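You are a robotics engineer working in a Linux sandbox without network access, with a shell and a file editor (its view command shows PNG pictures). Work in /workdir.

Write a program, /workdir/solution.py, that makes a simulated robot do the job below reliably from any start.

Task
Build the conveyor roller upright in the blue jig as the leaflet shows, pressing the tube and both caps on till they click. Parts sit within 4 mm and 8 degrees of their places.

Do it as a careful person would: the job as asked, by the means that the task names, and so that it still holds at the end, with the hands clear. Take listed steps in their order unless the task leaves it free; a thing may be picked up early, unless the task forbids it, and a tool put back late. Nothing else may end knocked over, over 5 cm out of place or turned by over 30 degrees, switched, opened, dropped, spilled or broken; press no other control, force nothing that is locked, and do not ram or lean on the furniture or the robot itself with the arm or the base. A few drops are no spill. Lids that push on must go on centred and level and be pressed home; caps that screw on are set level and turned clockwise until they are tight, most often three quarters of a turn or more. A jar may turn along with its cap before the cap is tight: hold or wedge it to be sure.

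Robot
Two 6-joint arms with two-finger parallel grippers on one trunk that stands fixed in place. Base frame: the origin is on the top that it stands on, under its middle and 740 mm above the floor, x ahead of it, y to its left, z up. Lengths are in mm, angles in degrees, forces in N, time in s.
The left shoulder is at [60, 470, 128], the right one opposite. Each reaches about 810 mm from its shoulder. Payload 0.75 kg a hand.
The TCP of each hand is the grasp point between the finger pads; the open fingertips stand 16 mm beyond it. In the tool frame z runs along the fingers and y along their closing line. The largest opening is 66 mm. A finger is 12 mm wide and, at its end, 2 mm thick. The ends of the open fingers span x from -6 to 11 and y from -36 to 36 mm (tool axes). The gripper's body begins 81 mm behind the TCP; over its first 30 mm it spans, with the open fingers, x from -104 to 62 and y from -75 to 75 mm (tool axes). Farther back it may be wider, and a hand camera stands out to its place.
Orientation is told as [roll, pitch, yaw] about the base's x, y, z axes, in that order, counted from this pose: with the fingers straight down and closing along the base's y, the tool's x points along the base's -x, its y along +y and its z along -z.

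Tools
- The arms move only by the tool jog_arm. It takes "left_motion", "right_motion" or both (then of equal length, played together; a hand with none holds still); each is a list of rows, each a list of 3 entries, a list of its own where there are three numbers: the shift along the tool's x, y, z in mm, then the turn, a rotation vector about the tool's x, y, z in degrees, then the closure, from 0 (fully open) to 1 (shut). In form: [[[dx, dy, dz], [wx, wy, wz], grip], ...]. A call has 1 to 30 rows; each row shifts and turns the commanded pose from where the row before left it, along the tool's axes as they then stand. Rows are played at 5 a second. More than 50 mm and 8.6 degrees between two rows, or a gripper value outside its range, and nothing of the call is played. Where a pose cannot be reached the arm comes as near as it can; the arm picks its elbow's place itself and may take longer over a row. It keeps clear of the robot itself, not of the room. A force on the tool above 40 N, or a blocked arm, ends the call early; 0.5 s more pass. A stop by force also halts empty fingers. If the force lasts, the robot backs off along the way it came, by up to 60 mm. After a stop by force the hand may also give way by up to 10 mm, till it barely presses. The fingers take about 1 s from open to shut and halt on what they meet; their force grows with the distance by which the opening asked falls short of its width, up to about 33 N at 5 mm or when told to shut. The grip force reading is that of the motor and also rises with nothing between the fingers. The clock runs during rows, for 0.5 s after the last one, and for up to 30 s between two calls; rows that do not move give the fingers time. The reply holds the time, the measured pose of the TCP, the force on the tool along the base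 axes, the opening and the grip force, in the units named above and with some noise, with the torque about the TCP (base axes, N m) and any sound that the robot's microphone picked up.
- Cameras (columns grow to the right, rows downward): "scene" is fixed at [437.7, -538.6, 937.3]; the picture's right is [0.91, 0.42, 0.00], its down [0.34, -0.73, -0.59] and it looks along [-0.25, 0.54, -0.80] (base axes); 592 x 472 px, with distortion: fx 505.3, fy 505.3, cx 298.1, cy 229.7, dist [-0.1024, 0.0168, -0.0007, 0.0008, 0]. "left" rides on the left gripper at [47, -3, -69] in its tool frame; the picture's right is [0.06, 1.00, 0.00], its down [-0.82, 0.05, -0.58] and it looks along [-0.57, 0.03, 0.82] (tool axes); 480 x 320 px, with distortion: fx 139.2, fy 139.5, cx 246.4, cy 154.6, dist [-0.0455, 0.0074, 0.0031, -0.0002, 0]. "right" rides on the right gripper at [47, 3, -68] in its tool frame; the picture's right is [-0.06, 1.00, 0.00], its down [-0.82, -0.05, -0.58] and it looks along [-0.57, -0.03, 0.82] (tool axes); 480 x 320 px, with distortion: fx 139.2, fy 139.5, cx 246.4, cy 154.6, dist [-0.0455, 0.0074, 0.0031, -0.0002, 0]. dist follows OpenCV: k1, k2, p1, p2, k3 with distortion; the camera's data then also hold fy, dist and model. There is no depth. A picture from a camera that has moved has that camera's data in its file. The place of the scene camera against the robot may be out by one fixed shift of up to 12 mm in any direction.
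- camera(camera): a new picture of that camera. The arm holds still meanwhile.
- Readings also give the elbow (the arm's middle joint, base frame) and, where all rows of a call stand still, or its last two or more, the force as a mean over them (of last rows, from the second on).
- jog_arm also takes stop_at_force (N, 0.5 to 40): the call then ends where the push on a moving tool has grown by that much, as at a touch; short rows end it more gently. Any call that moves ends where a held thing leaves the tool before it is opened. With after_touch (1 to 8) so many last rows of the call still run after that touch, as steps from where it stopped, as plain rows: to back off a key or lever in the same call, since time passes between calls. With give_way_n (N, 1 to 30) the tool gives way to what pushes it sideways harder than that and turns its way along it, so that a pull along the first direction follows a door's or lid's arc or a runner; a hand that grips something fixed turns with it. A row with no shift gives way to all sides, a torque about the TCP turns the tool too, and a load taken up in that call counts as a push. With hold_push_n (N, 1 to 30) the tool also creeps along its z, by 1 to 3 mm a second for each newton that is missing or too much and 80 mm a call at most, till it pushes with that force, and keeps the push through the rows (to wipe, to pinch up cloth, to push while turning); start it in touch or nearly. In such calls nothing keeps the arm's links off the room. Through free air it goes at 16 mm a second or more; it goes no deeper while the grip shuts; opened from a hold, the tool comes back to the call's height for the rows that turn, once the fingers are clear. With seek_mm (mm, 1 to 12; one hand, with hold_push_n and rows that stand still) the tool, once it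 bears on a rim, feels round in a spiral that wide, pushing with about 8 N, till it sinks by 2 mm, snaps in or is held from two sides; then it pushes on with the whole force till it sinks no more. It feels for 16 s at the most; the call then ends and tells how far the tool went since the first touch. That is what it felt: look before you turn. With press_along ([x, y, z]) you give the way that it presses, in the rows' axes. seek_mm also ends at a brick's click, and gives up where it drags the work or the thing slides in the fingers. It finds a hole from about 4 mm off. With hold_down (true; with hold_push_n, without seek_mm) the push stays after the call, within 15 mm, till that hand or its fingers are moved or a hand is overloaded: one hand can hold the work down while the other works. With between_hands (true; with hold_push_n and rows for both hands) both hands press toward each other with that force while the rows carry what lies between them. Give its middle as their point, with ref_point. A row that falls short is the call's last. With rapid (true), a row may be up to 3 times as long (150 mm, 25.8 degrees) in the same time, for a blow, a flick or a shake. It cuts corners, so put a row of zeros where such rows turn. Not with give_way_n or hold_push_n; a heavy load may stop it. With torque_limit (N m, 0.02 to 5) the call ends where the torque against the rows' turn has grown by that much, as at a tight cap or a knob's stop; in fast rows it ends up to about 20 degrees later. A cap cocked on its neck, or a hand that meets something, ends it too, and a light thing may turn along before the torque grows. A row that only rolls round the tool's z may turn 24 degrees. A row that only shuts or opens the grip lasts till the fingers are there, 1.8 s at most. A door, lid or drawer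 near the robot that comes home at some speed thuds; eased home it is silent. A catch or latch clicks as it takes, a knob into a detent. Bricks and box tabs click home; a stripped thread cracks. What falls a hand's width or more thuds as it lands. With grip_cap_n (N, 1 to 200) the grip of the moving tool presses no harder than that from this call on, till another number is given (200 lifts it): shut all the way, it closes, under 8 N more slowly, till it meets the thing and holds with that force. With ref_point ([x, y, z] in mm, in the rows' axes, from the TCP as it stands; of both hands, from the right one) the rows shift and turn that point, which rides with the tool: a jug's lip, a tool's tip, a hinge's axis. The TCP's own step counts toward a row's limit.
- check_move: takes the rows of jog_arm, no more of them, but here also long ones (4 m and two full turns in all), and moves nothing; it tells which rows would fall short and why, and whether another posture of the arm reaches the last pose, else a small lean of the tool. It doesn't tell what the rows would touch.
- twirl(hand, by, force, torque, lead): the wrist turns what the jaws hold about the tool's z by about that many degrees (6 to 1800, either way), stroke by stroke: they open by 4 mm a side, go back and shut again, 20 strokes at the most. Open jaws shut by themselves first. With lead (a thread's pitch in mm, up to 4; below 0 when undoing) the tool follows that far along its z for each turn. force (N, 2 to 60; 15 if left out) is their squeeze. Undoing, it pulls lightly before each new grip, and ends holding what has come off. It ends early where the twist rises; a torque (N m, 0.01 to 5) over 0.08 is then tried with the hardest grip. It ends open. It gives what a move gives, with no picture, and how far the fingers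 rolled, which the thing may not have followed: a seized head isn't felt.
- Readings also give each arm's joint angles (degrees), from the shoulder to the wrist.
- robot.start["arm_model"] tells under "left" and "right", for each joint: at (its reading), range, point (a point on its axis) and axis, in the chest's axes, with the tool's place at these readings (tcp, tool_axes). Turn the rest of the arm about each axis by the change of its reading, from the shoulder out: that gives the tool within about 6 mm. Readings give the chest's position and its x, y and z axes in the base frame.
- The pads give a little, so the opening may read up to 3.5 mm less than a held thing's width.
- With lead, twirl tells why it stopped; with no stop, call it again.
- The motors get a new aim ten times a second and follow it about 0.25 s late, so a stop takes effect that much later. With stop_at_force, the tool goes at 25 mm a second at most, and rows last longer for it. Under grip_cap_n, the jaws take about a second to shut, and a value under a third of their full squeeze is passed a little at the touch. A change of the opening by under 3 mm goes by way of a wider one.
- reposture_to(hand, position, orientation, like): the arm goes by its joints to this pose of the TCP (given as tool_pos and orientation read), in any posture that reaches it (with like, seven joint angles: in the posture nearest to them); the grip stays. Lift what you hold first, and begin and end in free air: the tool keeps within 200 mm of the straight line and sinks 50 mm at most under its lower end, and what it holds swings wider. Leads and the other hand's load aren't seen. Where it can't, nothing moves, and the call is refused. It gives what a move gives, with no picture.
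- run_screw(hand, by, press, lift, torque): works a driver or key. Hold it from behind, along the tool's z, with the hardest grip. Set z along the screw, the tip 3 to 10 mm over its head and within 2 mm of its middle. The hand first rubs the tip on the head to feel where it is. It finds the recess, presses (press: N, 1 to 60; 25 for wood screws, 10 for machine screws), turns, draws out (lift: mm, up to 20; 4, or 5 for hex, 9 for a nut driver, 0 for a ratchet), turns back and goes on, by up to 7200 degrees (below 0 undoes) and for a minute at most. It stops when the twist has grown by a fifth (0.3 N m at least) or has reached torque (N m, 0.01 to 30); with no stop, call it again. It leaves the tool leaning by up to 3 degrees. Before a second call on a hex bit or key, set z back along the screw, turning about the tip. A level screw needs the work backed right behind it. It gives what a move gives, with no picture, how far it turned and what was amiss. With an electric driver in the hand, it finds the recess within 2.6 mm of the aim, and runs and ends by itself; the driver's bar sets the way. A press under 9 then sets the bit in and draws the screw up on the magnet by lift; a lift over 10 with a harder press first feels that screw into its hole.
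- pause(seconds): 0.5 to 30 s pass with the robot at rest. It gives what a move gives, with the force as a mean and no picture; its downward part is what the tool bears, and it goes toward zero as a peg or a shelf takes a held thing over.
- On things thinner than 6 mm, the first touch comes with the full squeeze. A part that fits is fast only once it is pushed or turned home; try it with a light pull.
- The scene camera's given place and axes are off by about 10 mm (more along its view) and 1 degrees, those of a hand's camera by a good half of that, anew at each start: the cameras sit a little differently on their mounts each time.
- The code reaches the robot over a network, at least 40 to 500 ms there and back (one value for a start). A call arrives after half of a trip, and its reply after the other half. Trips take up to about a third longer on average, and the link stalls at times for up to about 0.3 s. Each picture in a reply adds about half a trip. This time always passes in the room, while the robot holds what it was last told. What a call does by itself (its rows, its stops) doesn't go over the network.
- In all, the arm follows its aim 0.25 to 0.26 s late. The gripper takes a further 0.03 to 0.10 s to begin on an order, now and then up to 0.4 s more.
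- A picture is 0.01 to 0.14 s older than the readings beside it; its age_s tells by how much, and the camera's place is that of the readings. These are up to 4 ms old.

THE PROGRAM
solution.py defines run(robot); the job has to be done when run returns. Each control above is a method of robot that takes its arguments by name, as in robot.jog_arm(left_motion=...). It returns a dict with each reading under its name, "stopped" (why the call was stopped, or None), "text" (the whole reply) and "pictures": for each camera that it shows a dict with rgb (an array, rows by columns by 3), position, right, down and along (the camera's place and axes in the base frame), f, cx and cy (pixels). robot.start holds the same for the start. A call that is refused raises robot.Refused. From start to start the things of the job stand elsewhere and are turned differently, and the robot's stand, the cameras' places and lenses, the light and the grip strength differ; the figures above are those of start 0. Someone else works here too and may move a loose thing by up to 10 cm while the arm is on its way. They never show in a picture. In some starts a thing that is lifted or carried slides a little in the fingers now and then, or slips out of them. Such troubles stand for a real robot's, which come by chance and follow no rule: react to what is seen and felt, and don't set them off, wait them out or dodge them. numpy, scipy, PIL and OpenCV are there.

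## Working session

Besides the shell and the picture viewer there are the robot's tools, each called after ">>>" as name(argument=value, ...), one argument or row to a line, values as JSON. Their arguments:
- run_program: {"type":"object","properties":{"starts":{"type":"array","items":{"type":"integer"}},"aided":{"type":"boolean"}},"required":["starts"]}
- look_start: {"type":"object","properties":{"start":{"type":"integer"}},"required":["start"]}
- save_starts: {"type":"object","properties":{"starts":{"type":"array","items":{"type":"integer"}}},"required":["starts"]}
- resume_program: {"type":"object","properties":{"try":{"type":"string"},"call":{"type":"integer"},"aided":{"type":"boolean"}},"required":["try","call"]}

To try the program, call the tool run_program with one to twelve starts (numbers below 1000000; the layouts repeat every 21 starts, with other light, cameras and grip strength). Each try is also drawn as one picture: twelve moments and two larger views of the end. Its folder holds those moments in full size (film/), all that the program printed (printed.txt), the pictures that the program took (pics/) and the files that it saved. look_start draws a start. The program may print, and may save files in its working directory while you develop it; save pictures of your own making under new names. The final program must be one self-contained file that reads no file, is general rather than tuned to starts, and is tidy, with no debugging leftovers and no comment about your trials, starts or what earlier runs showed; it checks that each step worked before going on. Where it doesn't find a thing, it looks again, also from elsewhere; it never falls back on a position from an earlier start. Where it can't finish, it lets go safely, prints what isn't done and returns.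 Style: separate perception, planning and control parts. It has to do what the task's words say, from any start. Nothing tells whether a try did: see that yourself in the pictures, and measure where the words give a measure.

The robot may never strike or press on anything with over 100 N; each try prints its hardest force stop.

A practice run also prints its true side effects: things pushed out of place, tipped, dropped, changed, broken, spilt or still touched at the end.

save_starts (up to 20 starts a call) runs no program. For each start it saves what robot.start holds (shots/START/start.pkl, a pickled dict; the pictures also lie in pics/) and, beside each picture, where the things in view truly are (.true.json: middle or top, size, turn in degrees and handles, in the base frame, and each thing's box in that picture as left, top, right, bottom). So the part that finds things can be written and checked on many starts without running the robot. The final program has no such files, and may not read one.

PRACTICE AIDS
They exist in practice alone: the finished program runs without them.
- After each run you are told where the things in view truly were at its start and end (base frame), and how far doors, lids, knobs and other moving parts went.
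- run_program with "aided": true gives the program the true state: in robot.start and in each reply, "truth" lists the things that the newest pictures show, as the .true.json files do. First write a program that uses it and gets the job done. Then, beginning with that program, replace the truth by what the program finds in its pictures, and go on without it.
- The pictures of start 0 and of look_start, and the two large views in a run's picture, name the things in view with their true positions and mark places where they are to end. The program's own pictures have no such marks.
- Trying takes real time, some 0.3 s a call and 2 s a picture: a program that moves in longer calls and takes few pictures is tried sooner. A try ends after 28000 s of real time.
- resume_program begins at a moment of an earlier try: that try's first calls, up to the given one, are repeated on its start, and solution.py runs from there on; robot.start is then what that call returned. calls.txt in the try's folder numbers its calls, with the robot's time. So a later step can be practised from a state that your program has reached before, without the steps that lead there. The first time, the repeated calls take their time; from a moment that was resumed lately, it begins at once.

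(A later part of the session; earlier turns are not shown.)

```bash
cd /workdir/dev; wc -l src/*; cat src/10_geom.py src/20_shapes.py
```

```text
  181 src/10_geom.py
  204 src/20_shapes.py
  174 src/30_vision.py
  146 src/33_track.py
  151 src/35_spot.py
   77 src/37_survey.py
  260 src/40_plan.py
  134 src/50_arm.py
  172 src/60_hand.py
  205 src/70_job.py
 1704 total
from collections import namedtuple
from itertools import islice

import cv2
import numpy as np
from scipy.linalg import block_diag
from scipy.optimize import least_squares
from scipy.spatial.transform import Rotation

# ---------------------------------------------------------------------------------------------
# Geometry (mm and degrees throughout)
# ---------------------------------------------------------------------------------------------

UP = np.array([0.0, 0.0, 1.0])
FINGERS_DOWN = np.diag([-1.0, 1.0, -1.0])


def vec(*values):
    return np.array(values, float)


def norm(v):
    return float(np.linalg.norm(v))


def unit(v):
    return v / np.linalg.norm(v, axis=-1, keepdims=True)


def turn(rotvec):
    """Rotation matrix of a rotation vector."""
    angle = norm(rotvec)
    if angle < 1e-12:
        return np.eye(3)
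    x, y, z = np.asarray(rotvec, float) / angle
    k = np.array([[0, -z, y], [z, 0, -x], [-y, x, 0]])
    angle = np.radians(angle)
    return np.eye(3) + np.sin(angle) * k + (1 - np.cos(angle)) * k @ k


def rotvec(matrix):
    return Rotation.from_matrix(matrix).as_rotvec(degrees=True)


def angle_between(a, b):
    return float(np.degrees(np.arctan2(norm(np.cross(a, b)), np.dot(a, b))))


def swing(a, b):
    """The least rotation that takes direction a to direction b."""
    axis = np.cross(a, b)
    return turn(axis / max(norm(axis), 1e-12) * angle_between(a, b))


def wrap(degrees):
    return (degrees + 180.0) % 360.0 - 180.0


def grid_of(*axes):
    """All the points of a grid about the origin; each axis is given as (half range, step)."""
    values = [np.arange(-int(half / step), int(half / step) + 1) * step for half, step in axes]
    return np.stack(np.meshgrid(*values), -1).reshape(-1, len(axes)).astype(float)


def level_grid(half_x, half_y, step):
    return grid_of((half_x, step), (half_y, step), (0, 1))


class Pose:
    """A rigid placement: position p and axes R (as columns)."""

    def __init__(self, p=(0, 0, 0), R=None):
        self.p = np.array(p, float)
        self.R = np.eye(3) if R is None else R

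    def __matmul__(self, other):
        return Pose(self.p + self.R @ other.p, self.R @ other.R)

    def inverse(self):
        return Pose(-self.R.T @ self.p, self.R.T)

    def apply(self, points):
        return np.asarray(points, float) @ self.R.T + self.p

    def local(self, points):
        return (np.asarray(points, float) - self.p) @ self.R

    def shifted(self, shift):
        return Pose(self.p + shift, self.R)

    def turned(self, by, about):
        R = turn(by)
        return Pose(about + R @ (self.p - about), R @ self.R)

    def toward(self, other, share):
        return Pose(self.p + share * (other.p - self.p), self.R @ turn(share * rotvec(self.R.T @ other.R)))

    @property
    def axis(self):
        return self.R[..., 2]


def swivel(yaw, pitch):
    """Rotation about y by `pitch`, then about z by `yaw`; takes arrays too."""
    yaw, pitch = np.radians(np.broadcast_arrays(yaw, pitch))
    cy, sy, cp, sp = np.cos(yaw), np.sin(yaw), np.cos(pitch), np.sin(pitch)
    return np.stack([cy * cp, -sy, cy * sp, sy * cp, cy, sy * sp, -sp, 0 * sp, cp], -1).reshape(yaw.shape + (3, 3))


def azimuth(v):
    return np.degrees(np.arctan2(v[..., 1], v[..., 0]))


def hand_axes(yaw, lean):
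    """Tool axes: fingers down, their tips swung by `lean` away from the camera's side, then turned by `yaw`."""
    return swivel(yaw, -np.asarray(lean)) @ FINGERS_DOWN


def pose_of(stance):
    """The tool pose(s) of stance(s): x, y, z, yaw and lean of a hand that closes along a level line."""
    return Pose(stance[..., :3], hand_axes(stance[..., 3], stance[..., 4]))


def stance_of(pose):
    yaw = azimuth(pose.R[:, 1]) - 90
    return np.r_[pose.p, yaw, np.degrees(np.arctan2(pose.axis @ swivel(yaw, 0)[:, 0], -pose.axis[2]))]


class Kinematics:
    """Closed-form model of one arm, elbow up and wrist not flipped; takes arrays of poses too."""

    LOW = vec(-170, -100, 20, -170, 8, -170)
    HIGH = vec(170, 68, 174, 170, 124, 170)
    WORTH = vec(1, 1, 0.4, 1, 1, 1)      # the last degrees of a straightening elbow give little reach

    def __init__(self, model, chest):
        points = np.array(model["point"], float)
        self.shoulder = points[1] + chest
        self.upper = norm(points[3] - points[1])
        self.fore = norm(points[5] - points[3])
        self.hand = norm(np.array(model["tcp"]) - points[5])
        self.crank = model["at"][3] - angle_between(points[3] - points[1], points[5] - points[3])

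    def links(self, q):
        """Elbow, wrist and tool pose at joint angles q."""
        q = np.moveaxis(q, -1, 0)
        elbow = self.shoulder + swivel(q[0], q[1] + self.crank)[..., 2] * self.upper
        forearm = swivel(q[0], q[1] + q[2])
        wrist = elbow + forearm[..., 2] * self.fore
        R = forearm @ swivel(q[3], q[4]) @ swivel(q[5], 0)
        return elbow, wrist, Pose(wrist + R[..., 2] * self.hand, R)

    def forward(self, q):
        return self.links(q)[2]

    def joints(self, pose):
        d = pose.p - pose.axis * self.hand - self.shoulder
        cosine = ((d * d).sum(-1) - self.upper ** 2 - self.fore ** 2) / (2 * self.upper * self.fore)
        bend = np.arccos(np.clip(cosine, -1, 1))
        raised = np.arctan2(np.hypot(d[..., 0], d[..., 1]), d[..., 2]) - np.arctan2(
            self.fore * np.sin(bend), self.upper + self.fore * np.cos(bend))
        raised, bend = np.degrees([raised, bend])
        m = np.swapaxes(swivel(azimuth(d), raised + bend), -1, -2) @ pose.R
        wrist = np.degrees([np.arctan2(m[..., 1, 2], m[..., 0, 2]), np.arccos(np.clip(m[..., 2, 2], -1, 1)),
                            np.arctan2(m[..., 2, 1], -m[..., 2, 0])])
        return np.stack([azimuth(d), raised - self.crank, bend + self.crank, *wrist], -1)

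    def margin(self, q):
        """Degrees left to the nearest joint limit; negative where a pose is out of reach."""
        return np.minimum((q - self.LOW) * self.WORTH, self.HIGH - q).min(-1)

    def polar(self, stance):
        """A stance as distance and bearing from the shoulder, height, yaw against that bearing, and lean."""
        d = stance[..., :2] - self.shoulder[:2]
        return np.stack([np.linalg.norm(d, axis=-1), azimuth(d), stance[..., 2],
                         wrap(stance[..., 3] - azimuth(d)), stance[..., 4]], -1)

    def stance(self, polar):
        radius, bearing, z, yaw, lean = np.moveaxis(polar, -1, 0)
        return np.stack([self.shoulder[0] + radius * np.cos(np.radians(bearing)),
                         self.shoulder[1] + radius * np.sin(np.radians(bearing)), z, bearing + yaw, lean], -1)


# ---------------------------------------------------------------------------------------------
# Shapes of the things, each in a frame of its own with z up from its foot
# ---------------------------------------------------------------------------------------------

SEEN, BENCH, OTHER, BLUE, YELLOW, RED, WHITE, PAPER, GREY, BLACK, DARK = range(11)      # classes of colour


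def circle(radius, z, count):
    """Points and tangents."""
    a = np.linspace(0, 2 * np.pi, count, endpoint=False)
    return (np.c_[radius * np.cos(a), radius * np.sin(a), np.full(count, float(z))],
            np.c_[-np.sin(a), np.cos(a), 0 * a])


def line(a, b, count):
    """Points and tangents."""
    a, b = np.asarray(a, float), np.asarray(b, float)
    return a + (b - a) * ((np.arange(count) + 0.5) / count)[:, None], np.tile(unit(b - a), (count, 1))


def joined(pieces):
    return [np.concatenate(column) for column in zip(*pieces)]


def span_inside(points, eye, normals, offsets):
    """The stretch of each sight line (0 at the point, 1 at the eye) where normals . x <= offsets."""
    excess = points @ normals.T - offsets
    slope = (eye - points) @ normals.T
    t = -excess / np.where(abs(slope) < 1e-9, 1e-9, slope)
    return np.where(slope < 0, t, 0).max(1).clip(min=0), np.where(slope >= 0, t, 1).min(1).clip(max=1)


class Shape:
    """A stack of cylinders (radius, foot, top), on an optional plate (half width, half depth, top).

    `top` and `foot` list the rings (radius, colour inside it) that show on its two ends.
    """

    def __init__(self, cylinders, colour, top=(), foot=(), plate=None):
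        self.cylinders, self.colour, self.plate = cylinders, colour, plate
        self.height = max(c[2] for c in cylinders)
        self.radius = max(c[0] for c in cylinders)
        self.ends = ((self.height, 1, top), (0, -1, foot))
        self.skin = joined(self.patches())
        self.hull = np.vstack([circle(r, z, 12)[0] for r, *levels in cylinders for z in levels]
                              + ([self.corners(0), self.corners(plate[2])] if plate else []))

    def corners(self, z):
        w, d = self.plate[:2]
        return vec([w, d, z], [-w, d, z], [-w, -d, z], [w, -d, z])

    def patches(self):
        """Sample points of the surface, with their normals (as long as their area) and colours."""
        for r, foot, top in self.cylinders:
            levels = int(1 + (top - foot) / 25)
            for z in foot + (np.arange(levels) + 0.5) * (top - foot) / levels:
                points = circle(r, z, 8)[0]
                yield points, points * vec(1, 1, 0) * np.pi / 4 * (top - foot) / levels, np.full(8, self.colour)
        for end, way, rings in self.ends[:1 if self.plate else 2]:
            radii = sorted({0} | {c[0] for c in self.cylinders} | {ring[0] for ring in rings})
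            for inner, outer in zip(radii, radii[1:]):
                z = way * max(way * z for r, *levels in self.cylinders if r >= outer for z in levels)
                colour = next((colour for r, colour in rings if r >= outer), self.colour)
                normal = way * UP * np.pi * (outer ** 2 - inner ** 2) / 6
                yield circle((inner + 2 * outer) / 3, z, 6)[0], np.tile(normal, (6, 1)), np.full(6, colour)
        if self.plate:
            corners = self.corners(self.plate[2]) * vec(0.8, 0.8, 1)
            points = np.vstack([line(a, b, 4)[0] for a, b in zip(corners, np.roll(corners, 1, 0))])
            area = 4 * self.plate[0] * self.plate[1] - np.pi * self.radius ** 2
            yield points, np.tile(UP * area / 16, (16, 1)), np.full(16, self.colour)

    def outline(self, eye):
        """Points and tangents of the edges that may show from the eye."""
        radii = [c[0] for c in self.cylinders]
        pieces = [circle(r, z, int(16 + 1.2 * r)) for z, way, rings in self.ends for r, _ in rings
                  if way * (eye[2] - z) > 0 and r not in radii]
        for r, foot, top in self.cylinders:
            for z, way in ((top, 1), (foot, -1)):
                points, tangents = circle(r, z, int(16 + 1.2 * r))
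                shows = (points[:, :2] @ eye[:2] > r * r) | (way * (eye[2] - z) > 0)
                pieces.append((points[shows], tangents[shows]))
            reach = np.hypot(eye[0], eye[1])
            if reach > 1.05 * r and top - foot > 6:
                for side in (-1, 1):
                    a = np.arctan2(eye[1], eye[0]) + side * np.arccos(r / reach)
                    x, y = r * np.cos(a), r * np.sin(a)
                    pieces.append(line([x, y, foot], [x, y, top], int(2 + (top - foot) / 5)))
        if self.plate:
            corners = self.corners(0)
            for a, b in zip(corners, np.roll(corners, 1, 0)):
                middle = (a + b) / 2
                z = 0 if (eye - middle) @ middle > 0 else self.plate[2]
                pieces.append(line(a + z * UP, b + z * UP, int(4 + norm(a - b) / 7)))
        return joined(pieces)

    def hides(self, points, eye, grow=-0.15):
        """Which of the points this shape, grown by that much, hides from the eye."""
        hidden = np.zeros(len(points), bool)
        way = (eye - points)[:, :2]
        for r, foot, top in self.cylinders:
            t0, t1 = span_inside(points, eye, vec([0, 0, 1], [0, 0, -1]), vec(top, -foot) + grow)
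            t = np.clip(-(points[:, :2] * way).sum(1) / ((way * way).sum(1) + 1e-9), t0, t1)
            hidden |= (t0 < t1) & (np.linalg.norm(points[:, :2] + t[:, None] * way, axis=1) < r + grow)
        if self.plate:
            t0, t1 = span_inside(points, eye, np.r_[np.eye(3), -np.eye(3)], np.r_[self.plate, self.plate[:2], 0] + grow)
            hidden |= t0 < t1
        return hidden

    def distance(self, points):
        """How far the points lie outside the shape (negative inside)."""
        aside, z = np.hypot(points[..., 0], points[..., 1]), points[..., 2]
        gaps = [np.stack([aside - r, abs(z - (foot + top) / 2) - (top - foot) / 2], -1) for r, foot, top in self.cylinders]
        gaps = [outside(gap) for gap in gaps]
        if self.plate:
            gaps.append(outside(abs(points) - self.plate))
        return np.min(gaps, 0)


def outside(gaps):
    """Signed distance from a box, given the gaps along its axes."""
    return np.linalg.norm(gaps.clip(min=0), axis=-1) + gaps.max(-1).clip(max=0)


class Leaflet:
    """The leaflet on its stand: a face that leans back along y."""

    HALF_WIDTH, FOOT, TOP, BACK = 210.0, vec(0, -96, 0), vec(0, 50, 264), 96.0
    NORMAL = np.cross(vec(1, 0, 0), unit(TOP - FOOT))

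    def on_face(self, across, upward):
        """Points of the face's plane; the face spans -1 to 1 across and 0 to 1 upward."""
        across, upward = (a.ravel()[:, None] for a in np.meshgrid(across, upward))
        return self.FOOT + upward * (self.TOP - self.FOOT) + across * vec(self.HALF_WIDTH, 0, 0)

    def outline(self, eye):
        corners = self.on_face([-1, 1], [0, 1])[[0, 1, 3, 2]]
        return joined([line(a, b, 24) for a, b in zip(corners, np.roll(corners, 1, 0))])

    def hides(self, points, eye, grow=-0.15):
        normals = np.vstack([self.NORMAL, -self.NORMAL, np.eye(3)[[0, 2]], -np.eye(3)[[0, 2]]])
        plane = self.NORMAL @ self.FOOT
        t0, t1 = span_inside(points, eye, normals, vec(plane, 4 - plane, self.HALF_WIDTH, self.TOP[2], self.HALF_WIDTH, 0) + grow)
        return t0 < t1

    def distance(self, points):
        across = np.maximum.reduce([(points - self.FOOT) @ self.NORMAL, points[..., 2] - self.TOP[2],
                                    points[..., 1] - self.BACK, self.FOOT[1] - points[..., 1]])
        return outside(np.stack([across, abs(points[..., 0]) - self.HALF_WIDTH], -1))


class Fingers:
    """The two finger ends at a given opening, in the tool frame."""

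    def __init__(self, opening):
        self.half = opening / 2

    def outline(self, eye):
        near, far = vec(9.06, self.half + 0.58, 16.23), vec(-0.75, self.half + 0.09, 15.15)
        corners = [near + 30 * vec(0.196, 0.453, -1), near, far, far + 50 * vec(-0.36, 0.098, -1)]
        pieces = []
        for mirror in (vec(1, 1, 1), vec(1, -1, 1)):
            for a, b, count in zip(corners, corners[1:], (14, 5, 14)):
                a, b = (a + 0.07 * (b - a)) * mirror, (b - 0.07 * (b - a)) * mirror
                pieces.append(line(a, b, count))
        return joined(pieces)

    def hides(self, points, eye, grow=-5.0):
        hidden = np.zeros(len(points), bool)
        for s in (-1, 1):
            normals = vec([0, 0, 1], [0, 0, -1], [0, -s, -0.098], [0, s, 0.55], [-1, 0, 0.36], [1, 0, 0.2])
            offsets = vec(16, 70, -self.half - 1.6, self.half + 10.3, 6.2, 12.3) + grow
            t0, t1 = span_inside(points, eye, normals, offsets)
            hidden |= t0 < t1
        return hidden


LEAFLET = Leaflet()
JIG = Shape([(20, 12, 42)], BLUE, top=[(8.2, OTHER), (20, OTHER)], plate=(55, 55, 12))
HOLDER = Shape([(11.7, 5, 32)], WHITE, plate=(20, 30, 5))
SPINDLE = Shape([(3.5, 0, 2.5), (6, 2.5, 192.5), (3.5, 192.5, 195)], OTHER)
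PULLEY = Shape([(22.8, 0, 28), (25, 28, 32), (21.6, 32, 44), (19.6, 44, 46)], DARK,
               top=[(6.8, DARK), (19.6, GREY)], foot=[(6.8, DARK), (22.8, GREY)])
TUBE = Shape([(25, 0, 100)], DARK, top=[(21.9, BLACK)], foot=[(21.9, BLACK)])
BEARING_CAP = Shape([(21.3, 0, 12), (25, 12, 17), (18, 17, 27.7)], YELLOW,
                    top=[(6.3, OTHER), (8.6, OTHER), (11.7, OTHER), (13.6, OTHER)], foot=[(6.3, OTHER)])
SPINDLE_CAP = Shape([(10.5, 0, 20)], RED, foot=[(6.2, OTHER)])

MAX_OPENING = 66.0
PADS = vec(3, 0, 9)      # the point between the pads, in the tool frame, that is set on a part's axis
SPINDLE_TOP = 207.0      # above the bench, once it stands in the jig
HOLDER_FLOOR = 6.0       # where the spindle's foot is in its holder

# A part is gripped with the fingertips `tips` above its foot, where it is `width` across. On its way down it has
# to find the tops of its `gates`, the first of them `entry` above the bench; its foot is home at the height `seat`.
Part = namedtuple("Part", "name shape tips width gates entry seat clicks reversible")
PARTS = (
    Part("spindle", SPINDLE, 134.0, 12.0, (JIG,), 42.0, 12.0, False, True),
    Part("pulley", PULLEY, 34.0, 43.2, (SPINDLE,), SPINDLE_TOP, 42.0, False, False),
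    Part("tube", TUBE, 73.0, 50.0, (SPINDLE, PULLEY), SPINDLE_TOP, 74.0, True, True),
    Part("yellow cap", BEARING_CAP, 19.0, 36.0, (SPINDLE, TUBE), SPINDLE_TOP, 162.0, True, False),
    Part("red cap", SPINDLE_CAP, 6.0, 21.0, (SPINDLE,), SPINDLE_TOP, 191.0, True, False),
)
```

```bash
cd /workdir/dev; cat src/30_vision.py src/33_track.py
```

```text
# ---------------------------------------------------------------------------------------------
# Perception: pictures, and fitting shapes to their edges
# ---------------------------------------------------------------------------------------------

def sample(image, pixels):
    flat = np.nan_to_num(pixels).reshape(-1, 2).clip(-10, 2000).astype(np.float32)
    grid = np.zeros((-(-len(flat) // 1024) * 1024 or 1024, 2), np.float32)
    grid[:len(flat)] = flat
    values = cv2.remap(image, grid.reshape(-1, 1024, 2), None, cv2.INTER_LINEAR, borderMode=cv2.BORDER_REPLICATE)
    return values.reshape(len(grid), -1)[:len(flat)].reshape(pixels.shape[:-1] + image.shape[2:])


class View:
    """One picture with its lens and the pose of its `camera`.

    That of a hand also has the hand's `eye`, its pose as read (`reading`) and as believed (`tool`), and its `fingers`.
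    """

    def __init__(self, picture):
        self.rgb = picture["rgb"]
        u, _, v = np.linalg.svd(np.c_[picture["right"], picture["down"], picture["along"]])
        self.camera = Pose(picture["position"], u @ v)
        self.focal = vec(picture["f"], picture.get("fy", picture["f"]))
        self.middle = vec(picture["cx"], picture["cy"])
        self.dist = np.array(picture.get("dist", np.zeros(5)), float)
        self.size = vec(*self.rgb.shape[1::-1])
        self.eye = self.reading = self.tool = self.fingers = None
        tones = np.sqrt(self.rgb.astype(np.float32) + 8) * 20
        self.tones = cv2.GaussianBlur(tones, (0, 0), 0.6)

    def project(self, local):
        """Pixels of points given in the camera's frame; those behind or far aside land off the picture."""
        depth = np.maximum(local[..., 2], 1e-6)
        x, y = local[..., 0] / depth, local[..., 1] / depth
        r2 = x * x + y * y
        k1, k2, p1, p2, k3 = self.dist
        limit = 2.0 * ((self.size / 2 / self.focal) ** 2).sum()
        q = np.minimum(r2, limit)
        scale, skew = 1 + q * (k1 + q * (k2 + q * k3)), r2 < limit
        return np.stack([x * scale + skew * (2 * p1 * x * y + p2 * (r2 + 2 * x * x)),
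                         y * scale + skew * (p1 * (r2 + 2 * y * y) + 2 * p2 * x * y)], -1) * self.focal + self.middle

    def rays(self, pixels):
        """Directions of the pixels in the camera's frame."""
        lens = vec([self.focal[0], 0, self.middle[0]], [0, self.focal[1], self.middle[1]], [0, 0, 1])
        flat = cv2.undistortPoints(pixels[:, None], lens, self.dist)[:, 0]
        return unit(np.c_[flat, np.ones(len(flat))])

    def inside(self, pixels, border=2.0):
        return ((pixels > border) & (pixels < self.size - 1 - border)).all(-1)

    def trace(self, camera, bodies, index):
        """The visible outline of one of the bodies (shape, pose): its points, pixels and pixel normals."""
        shape, pose = bodies[index]
        points, tangents = shape.outline(pose.local(camera.p))
        relative = camera.inverse() @ pose
        pixels = self.project(relative.apply(points))
        along = self.project(relative.apply(points + 0.1 * tangents)) - pixels
        seen = self.inside(pixels)
        for k, (other, place) in enumerate(bodies):
            where, eye = place.local(pose.apply(points)), place.local(camera.p)
            if k == index:
                seen &= ~other.hides(where, eye)
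            elif norm(place.local(pose.p)[:2]) < 12 and not isinstance(other, Fingers):
                seen &= ~other.hides(where, eye, 0.3)
            else:
                seen &= ~other.hides(where, eye, 1.2)
        return points[seen], pixels[seen], unit(np.c_[along[:, 1], -along[:, 0]][seen] + 1e-12)

    def slope(self, pixels, normals):
        """How sharply the colour changes across an edge supposed at these pixels."""
        side = 1.2 * normals[..., ::-1] * vec(1, -1)
        step = sum(sample(self.tones, pixels + k * side + 0.5 * normals) - sample(self.tones, pixels + k * side - 0.5 * normals)
                   for k in (-1, 0, 1))
        return np.linalg.norm(step, axis=-1) / 3

    def edges(self, pixels, normals, reach):
        """Offset along each normal to the likeliest edge within reach, and its strength."""
        t = np.arange(-reach - 0.5, reach + 0.51, 0.25)
        g = self.slope(pixels[:, None] + t[:, None] * normals[:, None], normals[:, None])
        g = (g[:, :-2] + 2 * g[:, 1:-1] + g[:, 2:]) / 4
        a, b, c, t = g[:, :-2], g[:, 1:-1], g[:, 2:], t[2:-2]
        score = np.where((b >= a) & (b >= c), np.sqrt(b) * np.exp(-0.5 * (t / reach) ** 2), 0)
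        at = np.arange(len(g)), score.argmax(1)
        offset = t[at[1]] + 0.125 * (a[at] - c[at]) / np.minimum(a[at] - 2 * b[at] + c[at], -1e-6)
        return offset, np.where(score[at] > 0, b[at], 0)


class Fit:
    """Fits parameters so that outlines lie on edges.

    `scene(x)` gives (view, camera pose, bodies) for each picture. The first `fitted` bodies are fitted and the
    others only hide things. The parameters are expected near zero, with that covariance. Afterwards `support`
    tells for each body what share of its outline lies on edges.
    """

    FAINT = 4.0      # weakest slope that counts as an edge
    NOISE = 0.6      # px; generous, as neighbouring points err together
    BUDGET = 5000    # candidates in a scan

    def __init__(self, scene, fitted, covariance):
        self.scene, self.fitted, self.covariance = scene, fitted, covariance
        self.prior = np.linalg.inv(covariance)
        self.x = np.zeros(len(covariance))
        self.support, self.shown = np.zeros(fitted), np.zeros(fitted)

    def traces(self, which):
        traces = [Trace(i, k, view, *view.trace(camera, bodies, k))
                  for i, (view, camera, bodies) in enumerate(self.scene(self.x)) for k in which]
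        return [trace for trace in traces if len(trace.points) > 3]

    def flow(self, traces):
        """How the outline points move in the pictures with each parameter."""
        def pixels(x):
            scene = [(camera.inverse(), bodies) for _, camera, bodies in self.scene(x)]
            return np.vstack([t.view.project((scene[t.picture][0] @ scene[t.picture][1][t.body][1]).apply(t.points))
                              for t in traces])

        return (np.array([pixels(self.x + 0.01 * e) for e in np.eye(len(self.x))]) - pixels(self.x)) / 0.01

    def scan(self, body, strong=25.0):
        """Tries all the likely changes that move the body most, and takes the one with most edges under its outline."""
        traces = self.traces([body])
        if not traces:
            return
        flow, root = self.flow(traces), np.linalg.cholesky(self.covariance)
        across = (flow * np.vstack([t.normals for t in traces])).sum(-1) / np.sqrt(flow.shape[1])
        ways, sizes, _ = np.linalg.svd(root.T @ across, full_matrices=False)
        ways, sizes, step = root @ ways[:, :3], sizes[:3], 0.7
        while np.prod(2 * (3 * sizes / step).astype(int) + 1) > self.BUDGET:
            step *= 1.1
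        changes = grid_of(*((3, step / size) for size in sizes)) @ ways.T
        score, first = np.zeros(len(changes)), 0
        for t in traces:
            moved = t.pixels + np.tensordot(changes, flow[:, first:first + len(t.points)], 1)
            score += np.sqrt(t.view.slope(moved, t.normals).clip(max=strong) / strong).sum(1)
            first += len(t.points)
        x = self.x + changes
        self.x = x[np.argmax(score - 2 * (x @ self.prior * x).sum(1))]

    def refine(self, bodies, reaches):
        for reach in reaches:
            traces = self.traces(range(bodies))
            if not traces:
                return
            offset, strength = np.hstack([t.view.edges(t.pixels, t.normals, reach) for t in traces])
            jacobian = (self.flow(traces) * np.vstack([t.normals for t in traces])).sum(-1).T
            trust = (strength > self.FAINT) * np.minimum(strength / (3 * self.FAINT), 1) / self.NOISE ** 2
            step = np.zeros(len(self.x))
            for width in (reach, 0.6 * reach, 0.35 * reach, 0.3 * reach, 0.3 * reach):
                weight = trust / (1 + ((offset - jacobian @ step) / width) ** 2) ** 2
                information = jacobian.T @ (weight[:, None] * jacobian) + self.prior
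                step = np.linalg.solve(information, jacobian.T @ (weight * offset) - self.prior @ self.x)
            self.x, self.covariance = self.x + step, np.linalg.inv(information)
            good = (strength > self.FAINT) & (abs(offset - jacobian @ step) < 0.7)
            owner = np.concatenate([[t.body] * len(t.points) for t in traces])
            self.shown = np.bincount(owner, minlength=self.fitted)
            self.support = np.bincount(owner, good, self.fitted) / np.maximum(self.shown, 1)

    @property
    def share(self):
        return self.support @ self.shown / max(self.shown.sum(), 12)

    def solve(self, strong=25.0):
        """Finds the bodies one after the other, each narrowing the search for the next."""
        for body in range(self.fitted):
            self.scan(body, strong)
            self.refine(body + 1, (3.0, 2.0))
        self.refine(self.fitted, (1.5, 1.25))
        return self


Trace = namedtuple("Trace", "picture body view points pixels normals")


# ---------------------------------------------------------------------------------------------
# Perception: measuring things against the hand
# ---------------------------------------------------------------------------------------------

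WELL_SEEN = 0.42      # share of an outline that has to lie on edges


def covariance_of(*spreads):
    return np.diag(np.hstack(spreads) ** 2.0)


def best_fit(scene, fitted, usual, wide):
    """The fit within the usual covariance, unless that is poor and one within the wide one is clearly better."""
    fit = Fit(scene, fitted, usual).solve()
    if fit.share > 0.65:
        return fit
    other = Fit(scene, fitted, wide).solve()
    return other if other.share > fit.share + 0.1 else fit


class Eye:
    """A hand's camera: where it sits on the gripper (`mount`), and how that is turned against its readings (`skew`)."""

    def __init__(self, picture, reading):
        self.nominal = self.mount = reading.inverse() @ View(picture).camera
        self.skew = Pose()
        self.skews = []              # as measured in other postures

    def forget_posture(self):
        """Goes back to the skew that is usual for this hand."""
        self.skews.append(rotvec(self.skew.R))
        self.skew = Pose(R=turn(np.median(self.skews, 0)))

    def view(self, picture, opening):
        view = View(picture)
        view.eye, view.reading, view.fingers = self, view.camera @ self.nominal.inverse(), Fingers(opening)
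        self.place(view)
        return view

    def place(self, view):
        view.tool = view.reading @ self.skew
        view.camera = view.tool @ self.mount

    def calibrate(self, views):
        """Finds the mount from the fingers in the pictures. Returns whether they showed well."""
        def mount(x):
            return self.nominal @ Pose(x[:3], turn(x[3:]))

        fit = Fit(lambda x: [(view, mount(x), [(view.fingers, Pose())]) for view in views], 1,
                  covariance_of(4.5, 4.5, 8, [0.4] * 3)).solve(strong=50.0)
        self.mount = mount(fit.x)
        for view in views:
            self.place(view)
        return fit.support[0] > 0.6


class Target:
    """Bodies that stand one on the other, followed from picture to picture as one arm's readings place them.

    Unknown are their common shift and yaw, the skew of the hand, and the lean and the rise of each body.
    """

    def __init__(self, eye, bodies, spread, lean=0.05):
        eye.forget_posture()
        self.eye, self.bodies, self.last = eye, [bodies[0]], None
        self.covariance = covariance_of(spread, spread, 4, 6, 1.4, 1.4, 1.0, lean, lean, 0.05)
        for body in bodies[1:]:
            self.add(body)

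    def add(self, body, lean=0.6, rise=0.3):
        self.bodies = self.bodies + [body]
        self.covariance = block_diag(self.covariance, covariance_of(lean, lean, rise))

    @property
    def base(self):
        return self.bodies[0][1]

    @property
    def last_pose(self):
        return self.bodies[-1][1]

    def top_of(self, shape):
        return dict(self.bodies)[shape].apply(shape.height * UP)

    def placed(self, x):
        pivot = self.base.apply(self.bodies[0][0].height / 2 * UP)
        return [(shape, pose.turned(vec(*own[:2], x[3] * (k == 0)), pivot).shifted(x[:3] + own[2] * UP))
                for k, ((shape, pose), own) in enumerate(zip(self.bodies, x[7:].reshape(-1, 3)))]

    def drift(self, reading):
        """What the readings' errors may have changed by since the last picture."""
        step = Pose() if self.last is None else self.last.inverse() @ reading
        way = norm(step.p) + 3 * norm(rotvec(step.R))
        return covariance_of([0.2 + 0.015 * way] * 3, 0, [0.08 + 0.004 * way] * 3, [0] * 3 * len(self.bodies))

    def update(self, view, load=None, key=None):
        """Takes in a picture, if the bodies show well in it and the `key` shape among them. Returns whether they did."""
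        in_hand = [(view.fingers, Pose())] + ([(load.part.shape, load.pose)] if load else [])

        def skew(x):
            return self.eye.skew @ Pose(R=turn(x[4:7]))

        def scene(x):
            tool = view.reading @ skew(x)
            return [(view, tool @ self.eye.mount, self.placed(x) + [(shape, tool @ pose) for shape, pose in in_hand])]

        covariance = self.covariance + self.drift(view.reading)
        doubt = covariance_of(5, 5, 4, 5, 2, 2, 0, [0] * 3 * len(self.bodies))
        fit = best_fit(scene, len(self.bodies), covariance, covariance + doubt)
        keys = [k for k, (shape, _) in enumerate(self.bodies) if shape is key]
        if fit.share < WELL_SEEN or (fit.support[keys] < WELL_SEEN).any():
            return False
        self.bodies, self.eye.skew = self.placed(fit.x), skew(fit.x)
        self.covariance, self.last = fit.covariance, view.reading
        return True


class Load:
    """A part in the fingers, with its pose in the tool frame."""

    def __init__(self, part, pose):
        self.part, self.pose = part, pose

    @property
    def points(self):
        return self.pose.apply(self.part.shape.hull)

    @property
    def slant(self):
        return float(slant_of(self.pose.axis, np.eye(3)))

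    def update(self, view):
        """Measures how the part sits now, for it may have slid. Returns whether it showed well."""
        def pose(x):
            return self.pose.turned(x[3:], PADS).shifted(x[:3])

        def scene(x):
            return [(view, view.eye.mount, [(self.part.shape, pose(x)), (view.fingers, Pose())])]

        fit = best_fit(scene, 1, covariance_of(1.5, 0.6, 2, 1.2, 2, 1.2), covariance_of(5, 0.8, 7, 2, 8, 2))
        if fit.share < WELL_SEEN:
            return False
        self.pose = pose(fit.x)
        return True
```

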